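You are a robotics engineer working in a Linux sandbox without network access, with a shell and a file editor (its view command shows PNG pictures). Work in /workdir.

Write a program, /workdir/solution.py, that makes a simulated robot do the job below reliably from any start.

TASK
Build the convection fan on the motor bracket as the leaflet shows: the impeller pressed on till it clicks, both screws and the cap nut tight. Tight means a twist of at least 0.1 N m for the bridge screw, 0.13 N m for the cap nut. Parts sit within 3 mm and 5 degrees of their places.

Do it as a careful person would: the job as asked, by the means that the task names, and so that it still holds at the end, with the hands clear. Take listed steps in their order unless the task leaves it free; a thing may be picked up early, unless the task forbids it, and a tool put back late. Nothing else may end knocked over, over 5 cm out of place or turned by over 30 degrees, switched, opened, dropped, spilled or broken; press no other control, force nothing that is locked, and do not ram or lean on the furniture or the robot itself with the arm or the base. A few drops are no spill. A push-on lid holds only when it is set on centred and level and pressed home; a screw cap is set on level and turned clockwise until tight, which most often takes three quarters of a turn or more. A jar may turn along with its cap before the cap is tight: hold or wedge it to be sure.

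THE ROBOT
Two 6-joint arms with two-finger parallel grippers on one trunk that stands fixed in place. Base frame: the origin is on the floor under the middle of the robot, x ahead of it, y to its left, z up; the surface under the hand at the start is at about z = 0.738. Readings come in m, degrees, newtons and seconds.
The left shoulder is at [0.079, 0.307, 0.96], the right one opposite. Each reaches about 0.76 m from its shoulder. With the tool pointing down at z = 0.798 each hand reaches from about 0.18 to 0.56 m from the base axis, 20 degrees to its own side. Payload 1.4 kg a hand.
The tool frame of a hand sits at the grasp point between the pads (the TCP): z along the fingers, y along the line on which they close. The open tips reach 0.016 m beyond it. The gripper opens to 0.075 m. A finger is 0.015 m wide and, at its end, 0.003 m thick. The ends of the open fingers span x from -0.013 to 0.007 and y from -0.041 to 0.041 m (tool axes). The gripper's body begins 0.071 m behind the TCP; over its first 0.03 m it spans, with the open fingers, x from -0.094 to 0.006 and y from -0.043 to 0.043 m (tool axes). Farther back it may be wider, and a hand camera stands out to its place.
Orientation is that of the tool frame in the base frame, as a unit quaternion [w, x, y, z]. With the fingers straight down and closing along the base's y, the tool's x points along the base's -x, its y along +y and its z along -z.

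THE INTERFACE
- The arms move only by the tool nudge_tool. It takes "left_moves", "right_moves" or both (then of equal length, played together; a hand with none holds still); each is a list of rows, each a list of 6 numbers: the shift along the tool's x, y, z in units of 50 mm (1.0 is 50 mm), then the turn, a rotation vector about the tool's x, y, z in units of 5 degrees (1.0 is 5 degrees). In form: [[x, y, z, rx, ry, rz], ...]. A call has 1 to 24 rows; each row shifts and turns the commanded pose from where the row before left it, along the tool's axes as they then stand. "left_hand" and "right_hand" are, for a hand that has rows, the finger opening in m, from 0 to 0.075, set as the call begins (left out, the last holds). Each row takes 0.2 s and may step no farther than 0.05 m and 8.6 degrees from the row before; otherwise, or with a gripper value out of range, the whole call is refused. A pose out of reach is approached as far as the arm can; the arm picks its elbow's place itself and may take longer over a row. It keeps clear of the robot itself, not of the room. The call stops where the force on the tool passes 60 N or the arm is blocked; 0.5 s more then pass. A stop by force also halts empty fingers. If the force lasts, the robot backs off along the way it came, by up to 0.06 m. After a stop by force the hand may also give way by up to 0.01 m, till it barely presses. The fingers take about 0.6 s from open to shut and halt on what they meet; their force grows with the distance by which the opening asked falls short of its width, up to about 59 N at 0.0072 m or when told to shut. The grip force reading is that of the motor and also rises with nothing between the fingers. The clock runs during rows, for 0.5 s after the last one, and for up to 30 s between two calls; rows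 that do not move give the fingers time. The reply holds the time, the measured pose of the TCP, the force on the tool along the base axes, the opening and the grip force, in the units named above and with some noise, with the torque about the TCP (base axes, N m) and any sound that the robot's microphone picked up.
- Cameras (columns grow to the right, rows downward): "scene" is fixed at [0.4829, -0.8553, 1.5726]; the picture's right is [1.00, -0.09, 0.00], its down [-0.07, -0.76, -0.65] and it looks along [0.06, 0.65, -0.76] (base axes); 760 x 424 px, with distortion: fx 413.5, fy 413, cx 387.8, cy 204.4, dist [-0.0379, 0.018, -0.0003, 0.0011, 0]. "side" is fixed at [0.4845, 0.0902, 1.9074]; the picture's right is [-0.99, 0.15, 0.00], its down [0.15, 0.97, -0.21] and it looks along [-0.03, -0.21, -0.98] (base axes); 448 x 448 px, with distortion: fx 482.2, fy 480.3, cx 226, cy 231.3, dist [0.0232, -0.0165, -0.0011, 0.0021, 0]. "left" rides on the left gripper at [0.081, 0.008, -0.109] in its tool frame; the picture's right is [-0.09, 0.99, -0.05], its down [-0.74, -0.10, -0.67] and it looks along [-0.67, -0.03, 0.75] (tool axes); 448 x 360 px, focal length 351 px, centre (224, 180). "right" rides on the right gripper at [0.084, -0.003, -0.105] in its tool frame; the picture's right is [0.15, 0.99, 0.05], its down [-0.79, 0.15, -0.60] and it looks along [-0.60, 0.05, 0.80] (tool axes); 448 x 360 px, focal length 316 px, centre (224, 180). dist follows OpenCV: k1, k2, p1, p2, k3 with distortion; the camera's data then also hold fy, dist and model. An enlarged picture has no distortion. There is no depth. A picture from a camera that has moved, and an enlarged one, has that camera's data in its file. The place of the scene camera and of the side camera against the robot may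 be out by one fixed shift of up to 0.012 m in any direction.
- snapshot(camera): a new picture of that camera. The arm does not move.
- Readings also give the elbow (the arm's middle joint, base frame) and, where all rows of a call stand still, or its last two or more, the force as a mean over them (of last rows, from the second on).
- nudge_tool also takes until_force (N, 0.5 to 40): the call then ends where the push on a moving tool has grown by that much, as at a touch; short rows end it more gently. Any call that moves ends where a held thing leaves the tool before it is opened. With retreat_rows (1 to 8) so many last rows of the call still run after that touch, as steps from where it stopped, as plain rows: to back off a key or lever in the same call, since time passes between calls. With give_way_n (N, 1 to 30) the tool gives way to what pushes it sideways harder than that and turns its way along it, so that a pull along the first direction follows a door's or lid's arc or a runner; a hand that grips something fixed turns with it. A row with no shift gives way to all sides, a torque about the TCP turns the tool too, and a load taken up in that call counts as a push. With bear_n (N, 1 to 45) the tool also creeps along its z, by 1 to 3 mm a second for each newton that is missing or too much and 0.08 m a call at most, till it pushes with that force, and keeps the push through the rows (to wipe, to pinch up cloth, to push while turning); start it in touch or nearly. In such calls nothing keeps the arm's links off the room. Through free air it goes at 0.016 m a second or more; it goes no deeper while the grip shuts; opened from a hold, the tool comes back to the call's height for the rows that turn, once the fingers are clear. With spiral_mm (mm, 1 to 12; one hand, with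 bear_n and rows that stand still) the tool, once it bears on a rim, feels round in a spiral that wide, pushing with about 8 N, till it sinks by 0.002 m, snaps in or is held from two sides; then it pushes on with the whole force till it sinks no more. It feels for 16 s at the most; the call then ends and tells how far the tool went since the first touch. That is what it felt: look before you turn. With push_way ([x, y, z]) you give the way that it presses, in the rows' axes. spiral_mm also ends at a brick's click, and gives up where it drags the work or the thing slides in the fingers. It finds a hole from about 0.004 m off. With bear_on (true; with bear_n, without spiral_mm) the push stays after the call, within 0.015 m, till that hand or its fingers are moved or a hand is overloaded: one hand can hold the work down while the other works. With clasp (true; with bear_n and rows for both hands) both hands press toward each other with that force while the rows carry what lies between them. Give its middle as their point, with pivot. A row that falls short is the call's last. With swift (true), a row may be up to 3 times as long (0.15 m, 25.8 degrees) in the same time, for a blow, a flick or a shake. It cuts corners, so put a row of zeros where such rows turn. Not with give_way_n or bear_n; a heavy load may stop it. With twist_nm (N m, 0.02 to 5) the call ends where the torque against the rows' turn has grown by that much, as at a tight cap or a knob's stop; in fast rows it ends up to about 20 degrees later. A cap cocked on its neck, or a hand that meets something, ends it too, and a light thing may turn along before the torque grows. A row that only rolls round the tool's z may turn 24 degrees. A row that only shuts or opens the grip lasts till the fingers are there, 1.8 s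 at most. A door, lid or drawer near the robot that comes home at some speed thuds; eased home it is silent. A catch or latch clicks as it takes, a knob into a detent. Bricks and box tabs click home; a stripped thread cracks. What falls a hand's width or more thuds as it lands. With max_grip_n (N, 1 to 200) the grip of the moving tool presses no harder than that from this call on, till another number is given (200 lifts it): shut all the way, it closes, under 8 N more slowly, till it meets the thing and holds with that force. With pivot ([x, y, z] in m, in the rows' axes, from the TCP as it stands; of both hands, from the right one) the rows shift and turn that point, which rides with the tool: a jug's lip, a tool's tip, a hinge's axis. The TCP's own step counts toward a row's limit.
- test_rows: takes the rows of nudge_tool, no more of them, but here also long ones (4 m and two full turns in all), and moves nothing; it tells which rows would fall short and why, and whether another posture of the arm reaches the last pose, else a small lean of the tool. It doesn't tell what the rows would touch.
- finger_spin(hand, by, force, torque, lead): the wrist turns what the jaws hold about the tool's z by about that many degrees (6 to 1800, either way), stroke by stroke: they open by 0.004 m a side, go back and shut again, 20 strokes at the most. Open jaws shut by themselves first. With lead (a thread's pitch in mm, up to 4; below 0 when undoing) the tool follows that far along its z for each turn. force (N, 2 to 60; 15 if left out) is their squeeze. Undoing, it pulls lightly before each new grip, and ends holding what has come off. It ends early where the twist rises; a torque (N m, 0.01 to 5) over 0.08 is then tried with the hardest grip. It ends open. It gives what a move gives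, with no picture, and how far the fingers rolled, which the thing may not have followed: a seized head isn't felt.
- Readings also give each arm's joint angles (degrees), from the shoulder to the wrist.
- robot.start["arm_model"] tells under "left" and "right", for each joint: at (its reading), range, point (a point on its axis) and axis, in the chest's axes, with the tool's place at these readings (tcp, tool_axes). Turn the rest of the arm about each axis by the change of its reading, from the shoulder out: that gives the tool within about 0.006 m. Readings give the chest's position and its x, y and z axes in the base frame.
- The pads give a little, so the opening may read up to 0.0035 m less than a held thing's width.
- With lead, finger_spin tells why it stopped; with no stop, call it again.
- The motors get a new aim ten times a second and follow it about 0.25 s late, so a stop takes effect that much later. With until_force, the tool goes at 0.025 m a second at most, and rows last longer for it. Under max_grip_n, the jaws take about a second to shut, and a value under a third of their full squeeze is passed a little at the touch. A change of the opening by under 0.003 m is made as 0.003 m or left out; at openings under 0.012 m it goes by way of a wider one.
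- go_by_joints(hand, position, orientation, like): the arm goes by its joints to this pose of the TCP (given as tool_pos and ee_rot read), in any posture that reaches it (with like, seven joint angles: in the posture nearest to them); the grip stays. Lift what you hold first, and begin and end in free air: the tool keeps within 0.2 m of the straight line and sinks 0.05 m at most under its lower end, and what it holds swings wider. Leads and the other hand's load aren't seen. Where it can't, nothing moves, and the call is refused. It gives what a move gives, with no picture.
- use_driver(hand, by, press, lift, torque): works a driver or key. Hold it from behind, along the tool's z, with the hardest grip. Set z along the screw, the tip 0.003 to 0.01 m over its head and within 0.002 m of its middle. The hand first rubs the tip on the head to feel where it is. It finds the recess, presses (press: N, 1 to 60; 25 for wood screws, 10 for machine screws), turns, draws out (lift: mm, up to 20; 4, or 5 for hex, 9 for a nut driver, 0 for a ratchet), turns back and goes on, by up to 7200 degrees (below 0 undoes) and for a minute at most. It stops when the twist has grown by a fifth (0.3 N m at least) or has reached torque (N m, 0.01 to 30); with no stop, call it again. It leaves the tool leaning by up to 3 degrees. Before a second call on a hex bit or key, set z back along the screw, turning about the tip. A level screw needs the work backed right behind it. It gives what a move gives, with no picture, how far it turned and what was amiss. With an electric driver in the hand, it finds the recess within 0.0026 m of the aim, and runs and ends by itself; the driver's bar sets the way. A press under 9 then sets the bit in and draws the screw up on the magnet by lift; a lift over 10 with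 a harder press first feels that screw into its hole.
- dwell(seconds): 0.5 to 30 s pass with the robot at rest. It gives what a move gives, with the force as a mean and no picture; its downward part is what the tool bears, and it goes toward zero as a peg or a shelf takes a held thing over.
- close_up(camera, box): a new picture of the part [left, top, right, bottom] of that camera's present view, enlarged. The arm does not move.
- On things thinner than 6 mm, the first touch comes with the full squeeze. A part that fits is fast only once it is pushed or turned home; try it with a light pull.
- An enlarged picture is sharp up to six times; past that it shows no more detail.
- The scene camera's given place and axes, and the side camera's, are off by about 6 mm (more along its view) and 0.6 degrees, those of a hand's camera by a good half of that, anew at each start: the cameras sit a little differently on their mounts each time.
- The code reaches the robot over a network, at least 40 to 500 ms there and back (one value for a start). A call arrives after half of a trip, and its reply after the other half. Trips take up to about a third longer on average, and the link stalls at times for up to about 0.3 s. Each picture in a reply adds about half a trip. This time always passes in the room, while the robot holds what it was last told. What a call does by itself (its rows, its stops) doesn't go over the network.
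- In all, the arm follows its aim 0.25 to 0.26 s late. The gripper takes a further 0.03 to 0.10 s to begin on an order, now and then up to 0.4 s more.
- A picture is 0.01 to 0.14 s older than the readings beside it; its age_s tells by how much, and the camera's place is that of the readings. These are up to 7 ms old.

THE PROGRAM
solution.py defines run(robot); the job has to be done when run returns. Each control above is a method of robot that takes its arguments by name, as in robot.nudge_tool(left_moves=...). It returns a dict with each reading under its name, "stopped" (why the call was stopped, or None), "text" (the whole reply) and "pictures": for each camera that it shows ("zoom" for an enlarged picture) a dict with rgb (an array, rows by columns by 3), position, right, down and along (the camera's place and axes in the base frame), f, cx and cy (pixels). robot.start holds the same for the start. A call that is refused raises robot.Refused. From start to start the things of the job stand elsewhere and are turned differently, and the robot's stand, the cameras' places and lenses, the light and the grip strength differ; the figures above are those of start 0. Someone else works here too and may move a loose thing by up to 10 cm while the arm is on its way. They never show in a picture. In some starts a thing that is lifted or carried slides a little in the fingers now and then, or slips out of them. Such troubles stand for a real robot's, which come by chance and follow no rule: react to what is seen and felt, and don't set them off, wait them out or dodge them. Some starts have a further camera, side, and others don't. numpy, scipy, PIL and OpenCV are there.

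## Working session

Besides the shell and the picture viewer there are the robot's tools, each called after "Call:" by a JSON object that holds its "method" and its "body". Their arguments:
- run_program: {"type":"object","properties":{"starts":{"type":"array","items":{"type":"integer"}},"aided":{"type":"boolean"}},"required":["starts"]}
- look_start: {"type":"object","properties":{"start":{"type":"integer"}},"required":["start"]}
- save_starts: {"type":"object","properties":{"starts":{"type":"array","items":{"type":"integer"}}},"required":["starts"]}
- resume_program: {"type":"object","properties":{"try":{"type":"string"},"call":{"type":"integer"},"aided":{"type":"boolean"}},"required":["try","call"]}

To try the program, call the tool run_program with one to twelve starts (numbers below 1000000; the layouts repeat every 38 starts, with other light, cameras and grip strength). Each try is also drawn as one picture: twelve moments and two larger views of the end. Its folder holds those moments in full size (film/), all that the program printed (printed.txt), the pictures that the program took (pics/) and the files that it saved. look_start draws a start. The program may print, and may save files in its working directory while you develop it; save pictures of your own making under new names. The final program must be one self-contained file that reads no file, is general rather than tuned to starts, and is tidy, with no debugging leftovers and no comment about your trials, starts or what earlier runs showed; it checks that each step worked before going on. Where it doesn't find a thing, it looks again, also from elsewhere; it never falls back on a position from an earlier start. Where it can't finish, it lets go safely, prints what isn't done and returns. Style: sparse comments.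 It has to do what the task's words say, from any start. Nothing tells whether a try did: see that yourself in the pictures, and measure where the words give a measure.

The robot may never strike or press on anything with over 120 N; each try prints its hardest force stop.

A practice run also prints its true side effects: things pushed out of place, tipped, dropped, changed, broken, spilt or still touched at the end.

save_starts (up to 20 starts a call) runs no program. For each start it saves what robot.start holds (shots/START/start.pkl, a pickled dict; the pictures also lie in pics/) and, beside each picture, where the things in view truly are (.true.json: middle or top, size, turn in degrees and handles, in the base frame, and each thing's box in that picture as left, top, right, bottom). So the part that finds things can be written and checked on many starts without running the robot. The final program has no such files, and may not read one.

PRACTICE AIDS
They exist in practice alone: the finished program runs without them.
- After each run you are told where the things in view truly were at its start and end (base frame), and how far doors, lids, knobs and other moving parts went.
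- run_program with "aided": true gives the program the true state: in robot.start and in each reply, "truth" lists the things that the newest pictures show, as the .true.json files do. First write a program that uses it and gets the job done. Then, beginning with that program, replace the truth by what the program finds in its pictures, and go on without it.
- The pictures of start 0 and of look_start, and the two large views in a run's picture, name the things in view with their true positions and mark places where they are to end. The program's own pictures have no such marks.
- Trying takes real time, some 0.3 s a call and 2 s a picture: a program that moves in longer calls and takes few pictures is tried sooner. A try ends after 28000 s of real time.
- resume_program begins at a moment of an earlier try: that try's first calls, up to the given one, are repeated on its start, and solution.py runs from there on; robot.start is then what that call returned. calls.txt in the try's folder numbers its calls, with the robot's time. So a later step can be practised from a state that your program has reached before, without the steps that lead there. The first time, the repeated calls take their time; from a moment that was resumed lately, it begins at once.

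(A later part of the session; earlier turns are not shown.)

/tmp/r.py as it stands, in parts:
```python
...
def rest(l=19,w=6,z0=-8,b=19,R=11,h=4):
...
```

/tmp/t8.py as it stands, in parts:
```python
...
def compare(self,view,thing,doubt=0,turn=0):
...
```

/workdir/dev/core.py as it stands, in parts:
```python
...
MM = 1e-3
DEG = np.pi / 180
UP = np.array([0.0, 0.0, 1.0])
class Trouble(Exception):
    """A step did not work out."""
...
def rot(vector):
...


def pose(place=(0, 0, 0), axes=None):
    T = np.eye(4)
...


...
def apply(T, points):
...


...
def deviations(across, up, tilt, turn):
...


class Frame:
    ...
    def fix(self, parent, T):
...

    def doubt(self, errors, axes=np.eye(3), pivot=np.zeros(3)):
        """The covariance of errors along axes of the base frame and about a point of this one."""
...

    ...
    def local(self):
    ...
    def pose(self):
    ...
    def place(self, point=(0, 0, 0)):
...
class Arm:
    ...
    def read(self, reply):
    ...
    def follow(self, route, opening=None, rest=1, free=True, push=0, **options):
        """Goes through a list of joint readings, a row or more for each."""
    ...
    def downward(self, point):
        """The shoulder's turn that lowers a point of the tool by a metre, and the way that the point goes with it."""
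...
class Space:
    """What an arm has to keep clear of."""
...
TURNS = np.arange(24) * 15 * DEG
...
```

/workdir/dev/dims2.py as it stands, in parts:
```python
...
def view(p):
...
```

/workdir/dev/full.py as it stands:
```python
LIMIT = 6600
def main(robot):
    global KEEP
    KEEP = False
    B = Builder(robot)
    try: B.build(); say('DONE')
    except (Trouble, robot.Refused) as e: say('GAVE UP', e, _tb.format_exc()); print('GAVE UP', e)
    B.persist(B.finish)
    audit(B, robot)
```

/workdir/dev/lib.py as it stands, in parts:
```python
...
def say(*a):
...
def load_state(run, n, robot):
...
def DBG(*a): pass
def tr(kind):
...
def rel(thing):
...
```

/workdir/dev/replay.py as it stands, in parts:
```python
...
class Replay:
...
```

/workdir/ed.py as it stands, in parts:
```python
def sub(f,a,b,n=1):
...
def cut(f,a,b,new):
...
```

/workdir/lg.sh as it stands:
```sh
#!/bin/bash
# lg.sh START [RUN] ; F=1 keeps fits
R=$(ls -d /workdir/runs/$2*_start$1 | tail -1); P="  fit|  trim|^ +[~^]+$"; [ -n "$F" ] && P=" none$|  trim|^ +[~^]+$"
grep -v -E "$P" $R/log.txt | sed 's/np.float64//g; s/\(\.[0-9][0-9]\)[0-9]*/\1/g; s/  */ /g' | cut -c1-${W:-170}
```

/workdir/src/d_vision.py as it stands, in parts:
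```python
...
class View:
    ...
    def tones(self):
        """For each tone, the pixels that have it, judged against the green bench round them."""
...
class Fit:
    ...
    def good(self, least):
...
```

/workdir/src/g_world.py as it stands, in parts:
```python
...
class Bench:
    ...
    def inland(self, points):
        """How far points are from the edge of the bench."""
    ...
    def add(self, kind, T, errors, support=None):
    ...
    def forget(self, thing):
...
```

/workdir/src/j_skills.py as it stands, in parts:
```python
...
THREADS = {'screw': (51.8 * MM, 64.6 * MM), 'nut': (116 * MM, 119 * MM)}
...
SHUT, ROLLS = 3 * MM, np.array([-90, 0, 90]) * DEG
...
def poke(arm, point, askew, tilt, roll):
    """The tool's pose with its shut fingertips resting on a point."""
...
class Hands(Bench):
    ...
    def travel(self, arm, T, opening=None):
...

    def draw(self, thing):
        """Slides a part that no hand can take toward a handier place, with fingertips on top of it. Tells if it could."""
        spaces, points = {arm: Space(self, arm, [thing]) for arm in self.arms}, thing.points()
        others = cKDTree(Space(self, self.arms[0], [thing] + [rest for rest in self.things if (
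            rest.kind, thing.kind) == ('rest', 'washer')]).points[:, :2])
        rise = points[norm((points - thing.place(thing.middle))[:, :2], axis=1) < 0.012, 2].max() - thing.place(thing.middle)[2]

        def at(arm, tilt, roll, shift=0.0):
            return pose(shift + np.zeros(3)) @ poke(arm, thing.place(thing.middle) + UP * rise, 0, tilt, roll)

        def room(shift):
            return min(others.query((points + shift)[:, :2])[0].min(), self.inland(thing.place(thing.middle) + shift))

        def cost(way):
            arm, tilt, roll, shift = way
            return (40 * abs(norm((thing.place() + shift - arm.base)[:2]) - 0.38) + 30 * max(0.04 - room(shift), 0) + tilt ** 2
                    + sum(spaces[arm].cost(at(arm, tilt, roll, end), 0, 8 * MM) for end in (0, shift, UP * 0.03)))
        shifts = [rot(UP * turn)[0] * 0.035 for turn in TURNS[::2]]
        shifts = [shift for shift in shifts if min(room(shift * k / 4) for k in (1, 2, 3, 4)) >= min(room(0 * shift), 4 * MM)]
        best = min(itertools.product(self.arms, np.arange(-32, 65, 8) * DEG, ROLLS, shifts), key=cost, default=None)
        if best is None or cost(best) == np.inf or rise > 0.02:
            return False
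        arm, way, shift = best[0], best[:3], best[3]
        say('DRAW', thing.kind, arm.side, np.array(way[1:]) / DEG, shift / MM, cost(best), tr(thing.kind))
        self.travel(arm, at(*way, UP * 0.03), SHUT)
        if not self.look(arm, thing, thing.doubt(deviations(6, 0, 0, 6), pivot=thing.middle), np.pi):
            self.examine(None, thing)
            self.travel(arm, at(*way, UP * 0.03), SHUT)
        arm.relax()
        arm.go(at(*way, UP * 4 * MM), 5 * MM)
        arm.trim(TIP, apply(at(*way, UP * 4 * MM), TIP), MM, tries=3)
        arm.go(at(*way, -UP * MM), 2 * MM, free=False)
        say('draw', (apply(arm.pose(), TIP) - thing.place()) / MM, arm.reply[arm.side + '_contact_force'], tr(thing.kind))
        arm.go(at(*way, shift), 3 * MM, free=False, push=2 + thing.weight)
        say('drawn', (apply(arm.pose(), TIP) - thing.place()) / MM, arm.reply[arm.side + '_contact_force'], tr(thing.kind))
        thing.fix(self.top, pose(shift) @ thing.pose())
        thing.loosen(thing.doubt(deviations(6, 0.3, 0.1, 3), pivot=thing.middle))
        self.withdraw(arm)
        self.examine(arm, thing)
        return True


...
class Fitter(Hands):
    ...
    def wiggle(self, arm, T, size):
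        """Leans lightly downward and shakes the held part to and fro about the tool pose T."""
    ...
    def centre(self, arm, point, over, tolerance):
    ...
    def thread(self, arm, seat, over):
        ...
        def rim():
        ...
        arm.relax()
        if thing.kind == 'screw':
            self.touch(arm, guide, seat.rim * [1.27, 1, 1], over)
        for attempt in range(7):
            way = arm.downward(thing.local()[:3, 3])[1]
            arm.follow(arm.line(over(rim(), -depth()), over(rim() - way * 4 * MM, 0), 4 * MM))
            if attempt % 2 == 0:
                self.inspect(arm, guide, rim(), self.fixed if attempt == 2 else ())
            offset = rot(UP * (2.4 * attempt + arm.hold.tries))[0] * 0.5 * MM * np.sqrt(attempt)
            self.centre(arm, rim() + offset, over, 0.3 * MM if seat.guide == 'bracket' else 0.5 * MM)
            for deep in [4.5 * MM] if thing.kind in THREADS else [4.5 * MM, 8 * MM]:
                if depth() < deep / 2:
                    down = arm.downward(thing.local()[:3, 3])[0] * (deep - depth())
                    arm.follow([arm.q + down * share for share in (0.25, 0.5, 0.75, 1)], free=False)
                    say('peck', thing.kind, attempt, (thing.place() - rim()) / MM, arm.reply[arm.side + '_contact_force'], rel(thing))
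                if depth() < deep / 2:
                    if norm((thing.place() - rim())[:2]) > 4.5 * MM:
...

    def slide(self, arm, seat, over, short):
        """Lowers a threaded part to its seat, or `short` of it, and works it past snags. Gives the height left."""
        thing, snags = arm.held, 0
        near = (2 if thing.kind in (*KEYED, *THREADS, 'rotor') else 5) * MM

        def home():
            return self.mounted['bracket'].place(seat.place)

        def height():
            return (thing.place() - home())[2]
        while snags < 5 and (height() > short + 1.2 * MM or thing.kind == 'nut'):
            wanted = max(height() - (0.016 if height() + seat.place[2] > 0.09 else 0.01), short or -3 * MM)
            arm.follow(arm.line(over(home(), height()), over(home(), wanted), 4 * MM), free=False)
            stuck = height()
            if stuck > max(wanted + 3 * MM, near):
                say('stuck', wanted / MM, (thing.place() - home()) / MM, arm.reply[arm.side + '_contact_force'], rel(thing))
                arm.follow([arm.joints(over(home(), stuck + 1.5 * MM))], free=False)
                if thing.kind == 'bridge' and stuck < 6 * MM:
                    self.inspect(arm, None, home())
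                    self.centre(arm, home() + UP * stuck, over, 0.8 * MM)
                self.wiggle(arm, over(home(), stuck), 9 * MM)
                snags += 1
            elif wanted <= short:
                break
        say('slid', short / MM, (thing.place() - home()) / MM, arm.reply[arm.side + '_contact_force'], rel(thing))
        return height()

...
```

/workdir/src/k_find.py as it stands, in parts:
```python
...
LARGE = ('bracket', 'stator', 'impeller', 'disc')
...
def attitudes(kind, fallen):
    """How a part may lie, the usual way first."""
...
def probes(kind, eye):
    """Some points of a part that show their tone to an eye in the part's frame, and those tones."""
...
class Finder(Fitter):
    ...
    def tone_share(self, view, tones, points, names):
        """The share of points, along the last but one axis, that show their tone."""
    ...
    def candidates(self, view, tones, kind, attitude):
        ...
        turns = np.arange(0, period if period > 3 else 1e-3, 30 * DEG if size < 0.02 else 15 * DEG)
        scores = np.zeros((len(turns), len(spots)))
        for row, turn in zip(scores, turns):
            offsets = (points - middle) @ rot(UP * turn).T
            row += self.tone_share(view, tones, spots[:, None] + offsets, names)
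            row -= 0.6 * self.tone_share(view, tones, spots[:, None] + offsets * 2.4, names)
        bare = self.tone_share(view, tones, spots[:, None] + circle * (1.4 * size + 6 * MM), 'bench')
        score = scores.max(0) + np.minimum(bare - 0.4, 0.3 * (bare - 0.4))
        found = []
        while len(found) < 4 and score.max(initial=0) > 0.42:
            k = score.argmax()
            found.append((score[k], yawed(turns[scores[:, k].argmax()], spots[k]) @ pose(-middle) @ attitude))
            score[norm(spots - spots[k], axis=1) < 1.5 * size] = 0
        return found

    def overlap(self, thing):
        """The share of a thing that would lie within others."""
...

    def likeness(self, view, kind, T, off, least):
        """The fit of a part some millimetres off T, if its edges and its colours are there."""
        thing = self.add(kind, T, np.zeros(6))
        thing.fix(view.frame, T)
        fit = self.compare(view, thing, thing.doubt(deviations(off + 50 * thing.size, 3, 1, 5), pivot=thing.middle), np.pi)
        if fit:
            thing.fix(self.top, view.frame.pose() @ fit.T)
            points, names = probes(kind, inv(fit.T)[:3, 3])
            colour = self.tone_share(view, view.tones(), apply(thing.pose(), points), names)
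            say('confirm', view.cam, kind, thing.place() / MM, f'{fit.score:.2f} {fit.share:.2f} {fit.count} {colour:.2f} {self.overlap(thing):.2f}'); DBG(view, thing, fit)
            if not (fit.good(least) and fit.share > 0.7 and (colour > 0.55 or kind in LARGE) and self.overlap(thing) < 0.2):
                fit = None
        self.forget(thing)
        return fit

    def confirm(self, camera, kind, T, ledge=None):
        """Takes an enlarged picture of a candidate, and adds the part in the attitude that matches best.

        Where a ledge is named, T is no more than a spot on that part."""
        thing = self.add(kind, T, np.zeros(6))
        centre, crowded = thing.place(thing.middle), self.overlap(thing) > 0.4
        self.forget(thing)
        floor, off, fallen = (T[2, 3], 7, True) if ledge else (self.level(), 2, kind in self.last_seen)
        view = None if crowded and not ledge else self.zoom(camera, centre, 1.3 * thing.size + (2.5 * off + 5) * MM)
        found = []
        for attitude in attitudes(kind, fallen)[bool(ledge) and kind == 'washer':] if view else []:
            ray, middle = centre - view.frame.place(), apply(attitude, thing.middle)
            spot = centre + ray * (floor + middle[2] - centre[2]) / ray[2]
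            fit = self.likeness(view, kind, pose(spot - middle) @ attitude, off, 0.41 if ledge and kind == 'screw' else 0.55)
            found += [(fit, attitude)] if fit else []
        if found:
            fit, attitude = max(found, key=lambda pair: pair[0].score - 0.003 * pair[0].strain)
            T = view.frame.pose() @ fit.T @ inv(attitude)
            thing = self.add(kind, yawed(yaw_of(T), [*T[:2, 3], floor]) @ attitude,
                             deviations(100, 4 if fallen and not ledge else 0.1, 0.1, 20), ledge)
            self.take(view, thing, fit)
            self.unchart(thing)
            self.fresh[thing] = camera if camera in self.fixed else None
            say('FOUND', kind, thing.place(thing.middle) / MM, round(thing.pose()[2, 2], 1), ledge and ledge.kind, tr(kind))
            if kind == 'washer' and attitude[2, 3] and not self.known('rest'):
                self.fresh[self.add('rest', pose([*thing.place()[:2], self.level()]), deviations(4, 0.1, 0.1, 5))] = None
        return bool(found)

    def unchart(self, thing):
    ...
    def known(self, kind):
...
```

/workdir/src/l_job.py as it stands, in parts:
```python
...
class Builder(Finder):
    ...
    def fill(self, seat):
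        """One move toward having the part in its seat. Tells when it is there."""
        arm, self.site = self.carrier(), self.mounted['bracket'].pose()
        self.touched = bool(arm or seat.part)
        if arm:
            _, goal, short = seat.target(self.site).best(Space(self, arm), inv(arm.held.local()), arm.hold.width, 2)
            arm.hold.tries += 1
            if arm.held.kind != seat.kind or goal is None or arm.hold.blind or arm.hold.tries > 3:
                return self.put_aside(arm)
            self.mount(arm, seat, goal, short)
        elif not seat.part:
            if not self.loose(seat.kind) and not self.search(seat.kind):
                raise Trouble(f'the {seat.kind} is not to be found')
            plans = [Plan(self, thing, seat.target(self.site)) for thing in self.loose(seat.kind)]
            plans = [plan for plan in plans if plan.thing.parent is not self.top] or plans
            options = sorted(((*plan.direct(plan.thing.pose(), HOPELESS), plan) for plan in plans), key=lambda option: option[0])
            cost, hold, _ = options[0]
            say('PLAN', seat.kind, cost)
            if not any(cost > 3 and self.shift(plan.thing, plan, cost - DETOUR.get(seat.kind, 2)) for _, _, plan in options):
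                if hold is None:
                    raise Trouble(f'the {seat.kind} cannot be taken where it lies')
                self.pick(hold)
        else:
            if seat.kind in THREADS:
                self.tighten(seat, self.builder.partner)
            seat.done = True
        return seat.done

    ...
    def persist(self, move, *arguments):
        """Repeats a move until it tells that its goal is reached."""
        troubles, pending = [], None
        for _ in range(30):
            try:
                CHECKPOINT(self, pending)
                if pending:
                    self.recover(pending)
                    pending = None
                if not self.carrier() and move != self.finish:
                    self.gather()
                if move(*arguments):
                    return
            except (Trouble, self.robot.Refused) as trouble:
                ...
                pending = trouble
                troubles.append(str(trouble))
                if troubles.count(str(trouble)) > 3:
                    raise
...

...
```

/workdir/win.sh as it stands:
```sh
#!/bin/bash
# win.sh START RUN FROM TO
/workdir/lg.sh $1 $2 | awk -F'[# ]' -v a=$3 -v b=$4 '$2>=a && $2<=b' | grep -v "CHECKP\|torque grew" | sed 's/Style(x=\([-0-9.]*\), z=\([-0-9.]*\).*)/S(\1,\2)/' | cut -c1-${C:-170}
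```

```bash
cd /workdir && python3 - <<'E'
exec(open('/workdir/ed.py').read())
cut('j_skills.py','''            offset = rot(UP * (2.4 * attempt''','''    def slide(''','''            offset = rot(UP * (2.4 * attempt + arm.hold.tries))[0] * 0.5 * MM * np.sqrt(attempt * arm.hold.tries)
            self.centre(arm, rim() + offset, over, 0.3 * MM if seat.guide == 'bracket' else 0.5 * MM)
            if all(self.peck(arm, rim(), deep * MM) for deep in ([4.5] if thing.kind in THREADS else [4.5, 8])):
                return
        raise Trouble(f'the {thing.kind} does not go on')

    def peck(self, arm, rim, deep):
        """Lowers the held part past a rim, and shakes it as long as that helps. Tells whether it went half way."""
        thing = arm.held

        def depth():
            return (rim - thing.place())[2]
        if depth() < deep / 2:
            down = arm.downward(thing.local()[:3, 3])[0] * (deep - depth())
            arm.follow([arm.q + down * share for share in (0.25, 0.5, 0.75, 1)], free=False)
            say('peck', thing.kind, (thing.place() - rim) / MM, arm.reply[arm.side + '_contact_force'], rel(thing))
        before = -np.inf
        while before + 0.3 * MM < depth() < deep / 2:
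            if norm((thing.place() - rim)[:2]) > 4.5 * MM:
                raise Trouble(f'the {thing.kind} is pushed aside')
            before = depth()
            self.wiggle(arm, arm.pose(), 5 * MM)
            say('wiggled', (thing.place() - rim) / MM, rel(thing))
        return depth() >= deep / 2

''')
sub('l_job.py',"arm.hold.tries > 3:","arm.hold.tries > 2 + (seat.kind != 'screw'):")
sub('l_job.py',"troubles.count(str(trouble)) > 3:","troubles.count(str(trouble)) > 5:")
E
C=175 ./win.sh 6 039 120 330 | grep -v "REPLY\|cand \|confirm" | head -90
```

```text
#124 site 5.98 [inf, inf] [ 0.41 -0.1 ] 99.99 right True
#124 halfway stator 12 2.26 inf
#124 PICK stator [455.1 17.76 727.14] right tilt 8.0 room 10.00 cost 0.12 S(16,13) q [ 36.6 70.21 -45.31 54.94
#127 shifted stator False
#134 pick miss [0.75 2.27 3.14]
#135 width 54.0 57.1 [([472, 20, 745], 2.0, 0)]
#136 SET DOWN stator [ 434. -350. 727.57] 1.0 q [-8.13 40.51 11.64 26.16 -2.59 -5.48]
#141 lower [ 0.7 -0.36 -0.74] [-2.6, -0.5, -1.3] [([451, -349, 745], 1.0, 0)]
#142 lower [ 0.61 -0.33 -1.23] [-0.9, -0.5, 0.4] [([451, -349, 745], 1.0, 0)]
#147 site 4.98 [inf, inf] [ 0.41 -0.1 ] 99.99 right True
#147 PICK bracket [ 562.7 -227.51 727.3 ] right tilt 8.0 room 10.00 cost 0.15 S(0,13) q [ 9.33 64.64 -35.29
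#156 pick miss [-0.85 0.09 3.43]
#157 width 20.79 57.2 [([564, -226, 759], -114.0, 0)]
#158 SET DOWN bracket [414.97 -95.1 727.58] 1.0 q [ 32.84 43. 5.81 32.68 -7.58 -49.54]
#163 lower [-0.65 0.17 -0.63] [-0.7, -0.2, -2.7] [([417, -93, 760], -80.0, 1)]
#164 lower [-0.59 0.34 -0.73] [-1.5, -0.4, -0.7] [([417, -93, 760], -80.0, 1)]
#168 site 3.09 [inf, (3.09)] [ 0.41 -0.09] -79.71 right False
#170 prepare screw [(0.00), (0.00)]
#170 prepare screw [(5.44), (5.44)]
#170 PLAN long spacer 0.84
#170 PICK long spacer [ 554.05 -380.77 727.49] right tilt 0.0 room 10.00 cost 0.12 S(0,11) q [-13.21 74.27 
#173 shifted long spacer False
#173 TROUBLE the long spacer has moved []
#174 PLAN long spacer 0.86
#174 PICK long spacer [ 444.61 -615.17 727.6 ] right tilt 8.0 room 6.46 cost 0.01 S(0,11) q [-41.18 63.89 -
#179 TROUBLE the long spacer cannot be made out between the fingers []
#181 PLAN long spacer 0.96
#181 PICK long spacer [ 565.29 -376.37 727.49] right tilt 0.0 room 10.00 cost 0.24 S(0,11) q [-13.69 74.2 -
#188 pick miss [-0.8 -0.35 0.78]
#189 width 15.0 57.1 [([555, -379, 738], -109.0, 0), ([531, -596, 738], -126.0, 0)]
#190 MOUNT long spacer right short 0.0 q [ 39.1 47.99 -2.13 40.65 -1.74 -58.31]
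#199 peck long spacer 0 [-0.6 -1.12 -3.71] [-0.4, -0.1, -0.2] T(-26,-2,55 y59 t1)
#200 peck long spacer 0 [-0.49 -0.82 -5.03] [-1.0, -0.4, 0.8] T(-26,-2,54 y59 t1)
#205 slid 0.0 [-0.05 -0.21 0.93] [-0.7, -0.4, 1.7] T(-26,-2,9 y59 t0)
#211 seated True [-26.05 -0.26 6.82] [ 0.2 -0.01] T(-26,-0,7 y59 t0)
#211 PLAN long spacer 0.89
#211 PICK long spacer [ 444.68 -615.25 727.6 ] right tilt 8.0 room 6.40 cost 0.01 S(0,11) q [-40.85 63.99 -
#214 TROUBLE the long spacer is not where it should be [([412, -67, 745], 59.0, 0), ([531, -596, 738], -126.0, 0)]
#215 SEARCH long spacer [array([ 0.44, -0.62, 0.74])] False [([412, -67, 745], 59.0, 0), ([531, -596, 738], -126.0, 0)]
#221 FOUND long spacer [ 528.62 -598.8 735.83] -0.0 None [([412, -67, 745], 59.0, 0), ([531, -596, 738], -126.0, 0)]
#221 PLAN long spacer 6.14
#221 halfway long spacer 3 4.14 4.14
#221 PICK long spacer [ 533.83 -604.86 735.84] right tilt 45.0 room 3.84 cost 1.32 S(0,11) q [-30.76 50.27 
#223 shifted long spacer False
#223 TROUBLE the long spacer has moved [([526, -882, 767], -148.0, 0)]
#224 PLAN long spacer inf
#224 halfway long spacer 3 6.51 inf
#224 PICK long spacer [ 538.64 -594.85 734.95] right tilt 16.0 room 10.00 cost 1.58 S(0,) q [-33.45
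#226 shifted long spacer False
#229 shifted long spacer False
#233 pick miss [2.84 0.19 0.76]
#234 width 14.7 57.4 [([412, -67, 745], 59.0, 0), ([529, -598, 738], -125.0, 0)]
#235 SET DOWN long spacer [ 406.93 -564. 735.58] 6.12e-17 q [-38.3 45.99 3.01 35.09 15.09 83.86]
#237 TROUBLE the long spacer is not where it should be [([412, -67, 745], 59.0, 0), ([404, -561, 767], 159.0, 0)]
#239 SET DOWN long spacer [ 406.93 -564. 735.58] 6.12e-17 q [-38.4 46.02 2.99 35.08 15.1 83.99]
#243 lower [-0.11 0.43 -0.47] [-2.3, 0.6, 1.0] [([412, -67, 745], 59.0, 0), ([400, -558, 738], 159.0, 0)]
#244 lower [ 1.1 0.14 -0.7 ] [-2.2, 0.2, 2.3] [([412, -67, 745], 59.0, 0), ([401, -559, 738], 159.0, 0)]
#249 PLAN long spacer 4.43
#249 halfway long spacer 6 2.43 2.43
#249 PICK long spacer [ 406.91 -563.65 735.6 ] right tilt 50.0 room 5.13 cost 0.79 S(0,11) q [-43.41 34.89 
#251 shifted long spacer False
#251 TROUBLE the long spacer has moved [([526, -882, 767], -148.0, 0)]
#252 PLAN long spacer 8.73
#252 halfway long spacer 6 5.14 6.73
#252 PICK long spacer [ 405.27 -553.56 735.59] right tilt 0.0 room 10.00 cost 0.72 S(0,11) q [-33.52 46.56 
#254 TROUBLE the long spacer is not where it should be [([412, -67, 745], 59.0, 0), ([401, -559, 738], 159.0, 0)]
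#255 SEARCH long spacer [array([ 0.4 , -0.56, 0.74])] False [([412, -67, 745], 59.0, 0), ([401, -559, 738], 159.0, 0)]
#259 FOUND long spacer [ 399.44 -560.26 735.71] 1.0 None [([412, -67, 745], 59.0, 0), ([401, -559, 738], 159.0, 0)]
#259 PLAN long spacer 0.75
#259 PICK long spacer [ 399.43 -560.26 727.71] right tilt 0.0 room 10.00 cost 0.00 S(0,11) q [-39.92 55.44 
#268 pick miss [-0.25 -0.46 0.24]
#269 width 14.0 57.1 [([412, -67, 745], 59.0, 0), ([401, -559, 738], 159.0, 0)]
#270 MOUNT long spacer right short 0.0 q [ 33.08 43.92 5.82 36.68 -1.36 -63.68]
#282 peck long spacer 0 [-0.56 -0.89 -2.45] [-0.8, -0.1, 0.7] T(26,-1,56 y-55 t1)
#283 peck long spacer 0 [-0.5 -1.09 -6.01] [-0.7, 0.0, 1.4] T(26,-1,53 y-55 t1)
#284 stuck 34.98 [ 0.11 -0.71 43.13] [-0.2, 1.5, 9.4] T(26,-1,52 y-55 t1)
#291 slid 0.0 [ 1.39 2.06 -0.84] [0.7, 0.5, 1.1] T(25,-1,7 y-55 t1)
#297 seated True [25.93 -0.5 6.73] [ 0.2 -0.08] T(26,-1,7 y-57 t0)
#297 PLAN rotor 0.08
#297 PICK rotor [ 403.76 -279.99 727.9 ] right tilt 0.0 room 10.00 cost 0.00 S(0,53) q [ 2.69 34.31 13.62 38
#304 pick miss [-0.04 -0.2 -0.51]
#305 width 6.7 57.4 [([405, -279, 790], 23.0, 0)]
#306 MOUNT rotor right short 0.0 q [28.59 45.31 -8.36 48.99 -1.58 20.53]
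#315 peck rotor 0 [-0.76 -0.02 -0.15] [-2.4, -1.1, 1.7] T(1,-0,19 y30 t0)
#316 wiggled [-3.98 0.83 0.83] T(0,-4,19 y30 t1)
#326 peck rotor 1 [-2.46 -1.41 -0.25] [-2.6, -0.9, 1.8] T(0,-3,19 y30 t1)
#327 wiggled [-2.61 1.99 0.75] T(-3,-3,19 y30 t1)
```

```bash
cd /workdir && F=1 C=175 ./win.sh 6 039 215 230 | grep -v "REPLY" | head -50; R=runs/039_start6 && python3 mont.py 4 0.75 $R/f0217.jpg $R/f0221.jpg $R/f0223.jpg $R/f0226.jpg
```

```text
#215 SEARCH long spacer [array([ 0.44, -0.62, 0.74])] False [([412, -67, 745], 59.0, 0), ([531, -596, 738], -126.0, 0)]
#218 fit right impeller score 0.77 n 269 share 0.72 strain 2.7 d [ 0.4 -1.65 -1.47] [-0.02 -0.03 -0.13]
#220 fit right impeller score 0.81 n 291 share 0.97 strain 2.4 d [-0.92 -0.3 -1.5 ] [ 0.05 0.19 -0.03]
#220 fit right disc score 0.67 n 120 share 0.68 strain 8.5 d [-0.55 -0.74 1.49] [-0.06 0.21 -0.05]
#220 cand long spacer [ 527.27 -597.75 727.58] 0.93
#221 fit right long spacer score 0.97 n 115 share 0.70 strain 1.0 d [ 2.08 -0.43 1.16] [-0.42 -0.03 0. ]
#221 confirm right long spacer [ 529.35 -598.19 728.74] 0.97 0.70 115 0.83 0.00
#221 fit right long spacer score 0.62 n 142 share 0.80 strain 1.4 d [14.54 -7.13 0.51] [ -0.51 0.21 130.79]
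#221 confirm right long spacer [ 533.82 -604.88 736.09] 0.62 0.80 142 0.92 0.00
#221 FOUND long spacer [ 528.62 -598.8 735.83] -0.0 None [([412, -67, 745], 59.0, 0), ([531, -596, 738], -126.0, 0)]
#221 PLAN long spacer 6.14
#221 halfway long spacer 3 4.14 4.14
#221 PICK long spacer [ 533.83 -604.86 735.84] right tilt 45.0 room 3.84 cost 1.32 S(0,11) q [-30.76 50.27 
#223 fit right long spacer score 0.21 n 163 share 1.00 strain 1.5 d [ 1.6 1.88 -3.72] [0.05 0.07 0.09]
#223 fit right long spacer score 0.68 n 180 share 1.00 strain 1.0 d [ 5.23 9.81 -1.19] [ 0. 0.03 93.01]
#223 shifted long spacer False
#223 TROUBLE the long spacer has moved [([526, -882, 767], -148.0, 0)]
#224 PLAN long spacer inf
#224 halfway long spacer 3 6.51 inf
#224 PICK long spacer [ 538.64 -594.85 734.95] right tilt 16.0 room 10.00 cost 1.58 S(0,) q [-33.45
#226 fit right long spacer score 0.37 n 181 share 1.00 strain 1.4 d [-0.72 1.88 -0.69] [0.11 0.07 0.34]
#226 fit right long spacer score 0.58 n 181 share 1.00 strain 0.5 d [-1.36 2.29 -0.16] [ 0.09 -0.05 3.06]
#226 shifted long spacer False
#229 fit right long spacer score 0.47 n 180 share 1.00 strain 2.8 d [0.07 0.15 0.25] [ 0.03 -0.05 0.36]
#229 fit right long spacer score 0.60 n 180 share 1.00 strain 3.6 d [-0.29 0.43 0.62] [ 0.05 -0.11 1.77]
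#229 shifted long spacer False[ WARN:0@0.007] global loadsave.cpp:275 findDecoder imread_('runs/039_start6/f0217.jpg'): can't open/read file: check file path/integrity
Traceback (most recent call last):
  File "/workdir/mont.py", line 12, in <module>
    if __name__=='__main__': mont(sys.argv[3:],'/workdir/pics/m.png',int(sys.argv[1]),scale=float(sys.argv[2]))
                             ~~~~^^^^^^^^^^^^^^^^^^^^^^^^^^^^^^^^^^^^^^^^^^^^^^^^^^^^^^^^^^^^^^^^^^^^^^^^^^^^^^
  File "/workdir/mont.py", line 4, in mont
    if scale!=1: I=[cv2.resize(i,None,fx=scale,fy=scale,interpolation=cv2.INTER_AREA if scale<1 else cv2.INTER_CUBIC) for i in I]
                    ~~~~~~~~~~^^^^^^^^^^^^^^^^^^^^^^^^^^^^^^^^^^^^^^^^^^^^^^^^^^^^^^^^^^^^^^^^^^^^^^^^^^^^^^^^^^^^^^^
cv2.error: OpenCV(4.12.0) /io/opencv/modules/imgproc/src/resize.cpp:4208: error: (-215:Assertion failed) !ssize.empty() in function 'resize'
```

View /workdir/pics/m.png

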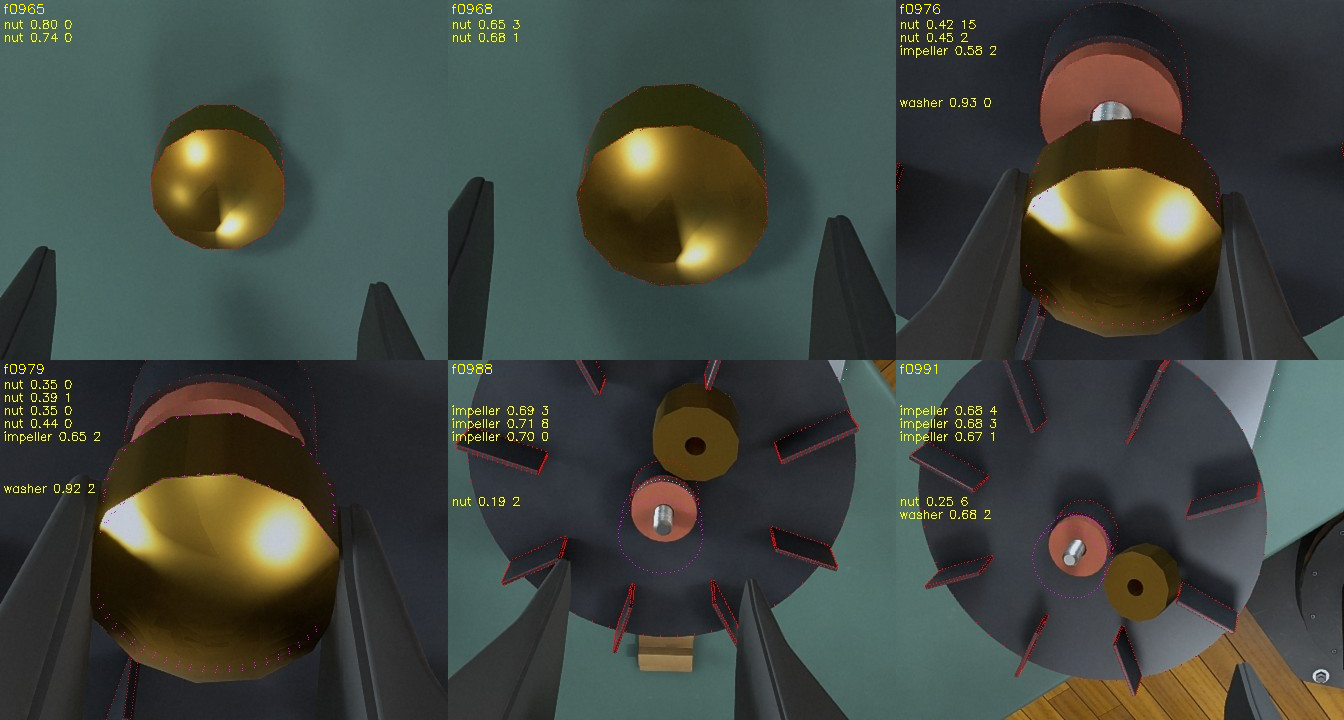

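```bash
cd /workdir && python3 - <<'E'
exec(open('/workdir/ed.py').read())
cut('k_find.py','''    def likeness(''','''    def confirm(''','''    def likeness(self, view, kind, T, off, least):
        """The fit of a part some millimetres off T, its merit, and whether its edges and its colours are there."""
        thing, merit, there = self.add(kind, T, np.zeros(6)), 0, False
        thing.fix(view.frame, T)
        fit = self.compare(view, thing, thing.doubt(deviations(off + 50 * thing.size, 3, 1, 5), pivot=thing.middle), np.pi)
        if fit:
            thing.fix(self.top, view.frame.pose() @ fit.T)
            points, names = probes(kind, inv(fit.T)[:3, 3])
            colour = self.tone_share(view, view.tones(), apply(thing.pose(), points), names)
            say('confirm', view.cam, kind, thing.place() / MM, f'{fit.score:.2f} {fit.share:.2f} {fit.count} {colour:.2f} {self.overlap(thing):.2f}'); DBG(view, thing, fit)
            if fit.good(least) and (colour > 0.55 or kind in LARGE) and self.overlap(thing) < 0.2:
                merit, there = fit.score * min(fit.share, 0.7) - 0.002 * fit.strain, fit.share > min(0.7, 1.5 - fit.score)
        self.forget(thing)
        return fit, merit, there

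''')
cut('k_find.py','''        found = []
        for attitude in attitudes(kind, fallen)''','''            T = view.frame.pose() @ fit.T @ inv(attitude)''','''        found = [(None, 0, False, None)]
        for attitude in attitudes(kind, fallen)[bool(ledge) and kind == 'washer':] if view else []:
            ray, middle = centre - view.frame.place(), apply(attitude, thing.middle)
            guess = pose(centre + ray * (floor + middle[2] - centre[2]) / ray[2] - middle) @ attitude
            found.append((*self.likeness(view, kind, guess, off, 0.41 if ledge and kind == 'screw' else 0.55), attitude))
        fit, _, there, attitude = max(found, key=lambda entry: entry[1])
        if there:
''')
sub('k_find.py',"        return bool(found)\n","        return there\n")
E
./build.sh dev/full.py; C=175 ./win.sh 16 039 155 400 | grep -v "REPLY\|cand \|confirm\|shifted" | head -100
```

```text
#158 site 5.03 [inf, (5.03)] [ 0.42 -0.11] -62.22 right False
#161 prepare stator [(0.10), (0.10)]
#161 prepare long spacer [(0.50), (0.50)]
#161 prepare collar [14.0, 14.0]
#161 DRAW collar right [ 48. -90.] [-30.31 -17.5 0. ] 13.63 [([716, -19, 737], 136.0, 0)]
#172 draw [ 1.41 -0.41 16.73] [-3.7, -2.8, 2.2] [([716, -19, 737], 136.0, 0)]
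#173 drawn [-35.83 -19.71 4.59] [3.3, 1.7, -0.7] [([716, -19, 737], 136.0, 0)]
#180 TROUBLE the collar is not where it should be [([716, -19, 737], 136.0, 0)]
#181 SEARCH collar [array([ 0.68, -0.04, 0.74])] False [([716, -19, 737], 136.0, 0)]
#185 FOUND collar [714.21 -16.9 736.69] 1.0 None [([716, -19, 737], 136.0, 0)]
#185 prepare collar [14.0, 14.0]
#185 DRAW collar right [48. 90.] [-30.31 -17.5 0. ] 13.65 [([716, -19, 737], 136.0, 0)]
#194 draw [ 0.97 0.66 15.76] [-1.0, 0.0, 1.2] [([716, -19, 737], 136.0, 0)]
#195 drawn [-36.29 -16.71 4.93] [3.8, 1.6, -0.8] [([716, -19, 737], 136.0, 0)]
#205 prepare collar [14.0, 14.0]
#205 DRAW collar right [48. 90.] [-30.31 -17.5 0. ] 13.33 [([716, -19, 737], 136.0, 0)]
#213 draw [-0.17 0.35 15.37] [-0.1, 0.2, 1.1] [([716, -19, 737], 136.0, 0)]
#214 drawn [-36.87 -18.93 4.14] [3.9, 2.5, -0.9] [([717, -19, 737], 136.0, 0)]
#219 prepare collar [14.0, 14.0]
#219 DRAW collar right [48. 90.] [-30.31 -17.5 0. ] 13.58 [([717, -19, 737], 136.0, 0)]
#226 draw [-0.76 -0.51 15.92] [-4.0, -0.4, 2.3] [([717, -19, 737], 136.0, 0)]
#227 drawn [-36.15 -18.82 4.71] [3.3, 1.2, -0.3] [([717, -19, 737], 136.0, 0)]
#229 prepare collar [14.0, 14.0]
#229 DRAW collar right [ 48. -90.] [-30.31 -17.5 0. ] 13.64 [([717, -19, 737], 136.0, 0)]
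#236 draw [ 0.6 -1.3 14.94] [-1.8, -1.3, 1.9] [([717, -19, 737], 136.0, 0)]
#237 drawn [-34.95 -18.78 3.8 ] [4.4, 2.8, -1.3] [([717, -19, 737], 136.0, 0)]
#245 prepare collar [14.0, 14.0]
#245 DRAW collar right [48. 90.] [-30.31 -17.5 0. ] 13.59 [([717, -19, 737], 136.0, 0)]
#254 draw [ 1.08 0.63 17.24] [0.0, -0.3, 1.4] [([717, -19, 737], 136.0, 0)]
#255 drawn [-36.81 -17.77 4.53] [3.5, 1.7, -0.5] [([718, -19, 737], 136.0, 0)]
#257 prepare collar [14.0, 14.0]
#257 DRAW collar right [ 48. -90.] [-30.31 -17.5 0. ] 13.61 [([718, -19, 737], 136.0, 0)]
#266 draw [-0.49 -0.72 14.66] [-5.0, -2.5, 1.2] [([718, -19, 737], 136.0, 0)]
#267 drawn [-34.92 -18.68 3.6 ] [3.8, 2.2, -1.0] [([708, -23, 739], 114.0, 90)]
#277 TROUBLE the collar is not where it should be [([708, -23, 739], 114.0, 90)]
#278 SEARCH collar [array([ 0.68, -0.04, 0.74])] False [([708, -23, 739], 114.0, 90)]
#284 FOUND collar [705.35 -27.26 737.31] -0.0 None [([708, -23, 739], 114.0, 90)]
#284 prepare collar [14.0, 14.0]
#284 DRAW collar right [ 48. -90.] [-35. -0. 0.] 13.51 [([708, -23, 739], 114.0, 90)]
#292 draw [-4.13 -1.6 11.77] [0.4, 0.4, 0.9] [([708, -23, 739], 114.0, 90)]
#293 drawn [-46.53 -8.4 -3.59] [3.1, 2.1, -1.9] [([704, -27, 737], 90.0, 180)]
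#295 prepare collar [14.0, 14.0]
#295 DRAW collar right [48. 0.] [-30.31 -17.5 0. ] 11.28 [([704, -27, 737], 90.0, 180)]
#301 TROUBLE the right arm cannot reach that far []
#302 prepare collar [14.0, 14.0]
#302 DRAW collar right [ 48. -90.] [-30.31 -17.5 0. ] 12.79 [([704, -27, 737], 90.0, 180)]
#307 draw [ 2.32 5.61 11.13] [-2.0, -1.3, 1.1] [([704, -27, 737], 90.0, 180)]
#308 drawn [-35.48 -12.21 -3.52] [4.5, 1.7, -1.3] []
#312 prepare collar [14.0, 14.0]
#312 DRAW collar right [ 48. -90.] [-35. -0. 0.] 12.72 []
#320 draw [ 4.33 5.91 12.48] [0.7, -0.7, 2.1] []
#321 drawn [-38.8 -0.15 -3.69] [3.3, 1.8, -0.5] [([704, -27, 737], 90.0, 180)]
#330 TROUBLE the collar is not where it should be [([704, -27, 737], 90.0, 180)]
#331 SEARCH collar [array([ 0.66, -0.03, 0.74])] False [([704, -27, 737], 90.0, 180)]
#337 FOUND collar [700.76 -28.64 736.15] 1.0 None [([704, -27, 737], 90.0, 180)]
#337 prepare collar [14.0, 14.0]
#337 DRAW collar right [48. 90.] [-30.31 -17.5 0. ] 13.07 [([704, -27, 737], 90.0, 180)]
#346 draw [ 1.03 -0.38 17.11] [-4.1, -1.5, 2.3] [([705, -26, 737], 90.0, 180)]
#347 drawn [-35.04 -17.19 5.93] [3.8, 1.4, -0.5] []
#354 prepare collar [14.0, 14.0]
#354 DRAW collar right [ 48. -90.] [-30.31 -17.5 0. ] 13.01 []
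#361 draw [ 0.11 -0.47 16.24] [-4.4, -2.0, 2.9] [([705, -26, 737], 90.0, 180)]
#362 drawn [-34.88 -17.92 5.29] [3.6, 1.6, -0.8] [([696, -29, 739], 114.0, 90)]
#366 prepare collar [(2.19), (2.19)]
#366 PLAN long spacer 0.86
#366 PICK long spacer [418.74 10.39 730.11] right tilt 0.0 room 7.0 cost 0.00 S(0,11) q [ 39.88 71.63 -46.8
#375 pick miss [-0.47 0.32 2.03]
#376 width 14.39 50.1 [([691, -96, 739], -31.0, 0), ([422, 6, 739], -24.0, 0)]
#377 MOUNT long spacer right short 0.0 q [25.25 46.67 0.58 42.23 -0.54 71.95]
#391 peck long spacer 0 [-0.78 -0.19 -0.5 ] [-1.6, -1.3, 3.2] T(-28,-1,58 y-103 t0)
#392 wiggled [-2. 2.05 0.05] T(-31,-1,58 y-103 t1)
```

```bash
cd /workdir && python3 - <<'E'
exec(open('/workdir/ed.py').read())
cut('j_skills.py','''    def draw(self, thing):''','''        self.travel(arm, at(*way, UP * 0.03), SHUT)
        if not''','''    def draw(self, thing):
        """Slides a part that no hand can take toward a handier place, with fingertips behind or on it. Tells if it could."""
        spaces, points = {arm: Space(self, arm, [thing]) for arm in self.arms}, thing.points()
        others = cKDTree(Space(self, self.arms[0], [thing] + [rest for rest in self.things if (
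            rest.kind, thing.kind) == ('rest', 'washer')]).points[:, :2])
        offsets = points - thing.place(thing.middle)
        rise = offsets[norm(offsets[:, :2], axis=1) < 0.012, 2].max()

        def at(arm, tilt, roll, contact, shift=0.0):
            return pose(shift + np.zeros(3)) @ poke(arm, thing.place(thing.middle) + UP * rise + contact, 0, tilt, roll)

        def room(shift):
            return min(others.query((points + shift)[:, :2])[0].min(), self.inland(thing.place(thing.middle) + shift))

        def cost(way):
            arm, tilt, _, contact, shift = way
            return (40 * abs(norm((thing.place() + shift - arm.base)[:2]) - 0.38) + 30 * max(0.04 - room(shift), 0) + tilt ** 2
                    + sum(spaces[arm].cost(at(*way[:4], end), 0, 8 * MM) for end in (0, shift, UP * 0.03)) - 3 * contact.any())
        ways = [(arm, tilt, roll, behind * (-way * ((-offsets @ way).max() + 9 * MM) - UP * 5 * MM), way * 0.035)
                for way in [rot(UP * turn)[0] for turn in TURNS[::2]]
                if min(room(way * k * 9 * MM) for k in (1, 2, 3, 4)) >= min(room(0 * way), 4 * MM)
                for arm, tilt, roll, behind in itertools.product(self.arms, np.arange(-32, 65, 8) * DEG, ROLLS, (0, 1))]
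        best = min(ways, key=cost, default=None)
        if best is None or cost(best) == np.inf or rise > 0.02:
            return False
        arm, way, shift = best[0], best[:4], best[4]
        say('DRAW', thing.kind, arm.side, np.array(way[1:3]) / DEG, way[3] / MM, shift / MM, cost(best), tr(thing.kind))
''')
sub('j_skills.py',"push=2 + thing.weight)","push=0.5 if way[3].any() else 2 + thing.weight)")
E
./build.sh dev/full.py; cat > /tmp/t10.py <<'E'
exec(open('/workdir/dev/replay.py').read()); SAVE_FITS=False
import time
for run,n in (('039_start16',161),('039_start16',284),('038_start16',797)):
    n=before(run,n); B=load_state(run,n,Replay(run,n)); t=time.time()
    try: print(B.draw(B.known('collar')[0]))
    except End: print('end')
    except Trouble as e: print('trouble',e)
    print('cpu',time.time()-t)
E
python3 /tmp/t10.py
```

```text
#158 DRAW collar right [ 56. -90.] [14.5   8.37 -5.  ] [-30.31 -17.5    0.  ] 10.898322819627587 []
end
cpu 2.508380174636841
#257 DRAW collar right [ 56. -90.] [14.39  8.31 -5.  ] [-30.31 -17.5    0.  ] 10.87821411873312 []
end
cpu 2.2775018215179443
#797 DRAW collar right [ 56. -90.] [14.67  8.47 -5.  ] [-30.31 -17.5    0.  ] 10.91026427081761 []
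end
cpu 1.8919951915740967
```

```bash
cd /workdir && C=175 ./win.sh 8 039 565 625 | grep -v "REPLY\|cand \|confirm\|shifted" | head -40; echo; C=175 ./win.sh 19 039 372 400 | grep -v "REPLY\|cand \|confirm\|shifted" | head -20;  C=175 ./win.sh 19 039 695 730 | grep -v "REPLY\|cand \|confirm\|shifted" | head -20
```

```text
#569 pick miss [0.52 0.11 0.66]
#570 width 21.49 50.2 [([546, -158, 753], 131.0, 0)]
#571 MOUNT bridge right short 0.0 q [ 46.9 53.43 -27.94 39.66 -4.82 -3.36]
#583 peck bridge 0 [-1.54 -1.06 -3.03] [0.5, -0.1, 0.8] T(2,0,124 y-128 t0)
#584 peck bridge 0 [-2.29 -2.04 -9.94] [-0.4, -0.6, -0.2] T(4,0,117 y-128 t1)
#588 slid 0.0 [1. 0.17 1.79] [0.1, -1.2, 4.6] T(-1,2,58 y-129 t0)
#597 seated False [-0.34 1.34 58.91] [-0.44 0.35] T(-1,1,58 y-129 t1)
#597 TROUBLE the bridge is not home []
#599 PLAN bridge 1.15
#599 PICK bridge [422.34 103.42 804.53] left tilt 0.0 room 6.37 cost 0.47 S(0,5) q [-22.69 39.12 -2.56 51.88
#608 pick miss [0.82 0.05 0.38]
#609 width 21.49 49.7 [([426, 102, 811], -129.0, 1)]
#610 MOUNT bridge left short 0.0 q [-22.64 38.93 -1.47 50.71 0.43 -77.55]
#620 peck bridge 0 [-0.99 0.9 -3.16] [-2.0, 1.3, 0.0] T(0,0,123 y-128 t1)
#621 peck bridge 0 [-2.11 0.87 -7.57] [-2.2, 0.6, -1.0] T(1,-1,119 y-128 t2)

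#375 site 0.00 [inf, (0.00)] [ 0.31 -0.02] -41.93 right False
#378 prepare stator [(0.26), (0.25)]
#378 halfway screw 12 4.47 inf
#378 PICK screw [457.41 203.67 778.16] right tilt 45.0 room 10.00 cost 0.72 S(0,13.8) q [ 56.88 70.28 -43.2
#383 TROUBLE the screw has moved [([524, 177, 751], -93.0, 0)]
#384 halfway screw 12 4.55 inf
#384 PICK screw [453.53 185.27 778.14] right tilt 39.0 room 10.00 cost 0.42 S(0,13.8) q [ 53.49 64.97 -34.0
#386 TROUBLE the screw is not where it should be [([270, 284, 745], 114.0, 76)]
#387 SEARCH screw [array([0.45, 0.19, 0.77])] False [([270, 284, 745], 114.0, 76)]
#397 FOUND screw [269.53 286.93 743.44] 0.2 None [([424, 244, 745], -58.0, 76), ([270, 284, 745], 114.0, 76)]
#397 prepare screw [(0.03), (0.03)]
#397 PLAN long spacer 0.63
#397 PICK long spacer [ 278.39 -131.13 741.82] left tilt 0.0 room 10.00 cost 0.06 S(0,11) q [-64.83 71.83 -
#697 seated True [ 0.01 0.66 56.14] [0.26 1.03] T(1,1,56 y-42 t0)
#697 PLAN screw 1.03
#697 PICK screw [415.04 246.28 744.23] left tilt -18.0 room 5.89 cost 0.08 S(0,13.8) q [ -8.82 64.46 -28.72
#704 pick miss [0.44 0.9 1.15]
#705 width 0.0 44.5 [([381, 242, 746], 4.0, 76), ([270, 284, 745], 114.0, 76)]
#706 TROUBLE the grip on the screw missed []
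#708 PLAN screw 3.03
#708 halfway screw 8 1.03 1.03
#708 halfway screw 8 1.03 1.03
#708 PICK screw [415.06 246.29 744.23] left tilt -18.0 room 6.05 cost 2.08 S(0,13.8) q [ -8.95 64.54 -28.91
#711 TROUBLE the screw is not where it should be [([270, 284, 745], 114.0, 76)]
#712 SEARCH screw [array([0.42, 0.24, 0.75])] False [([270, 284, 745], 114.0, 76)]
#718 FOUND screw [384.19 239.95 745.22] 0.2 None [([381, 242, 746], 4.0, 76), ([270, 284, 745], 114.0, 76)]
#718 PLAN screw 1.20
#718 PICK screw [383.09 248.08 743.19] left tilt -32.0 room 10.00 cost 0.65 S(0,13.8) q [-29.15 53.47 2.31 
#726 pick miss [ 0.37 -0.98 -0.42]
#727 width 9.5 57.6 [([380, 242, 746], 0.0, 76), ([270, 284, 745], 114.0, 76)]
#728 MOUNT screw left short 0.0 q [-49.75 11.05 52.3 -17.69 6.77 4.82]
```

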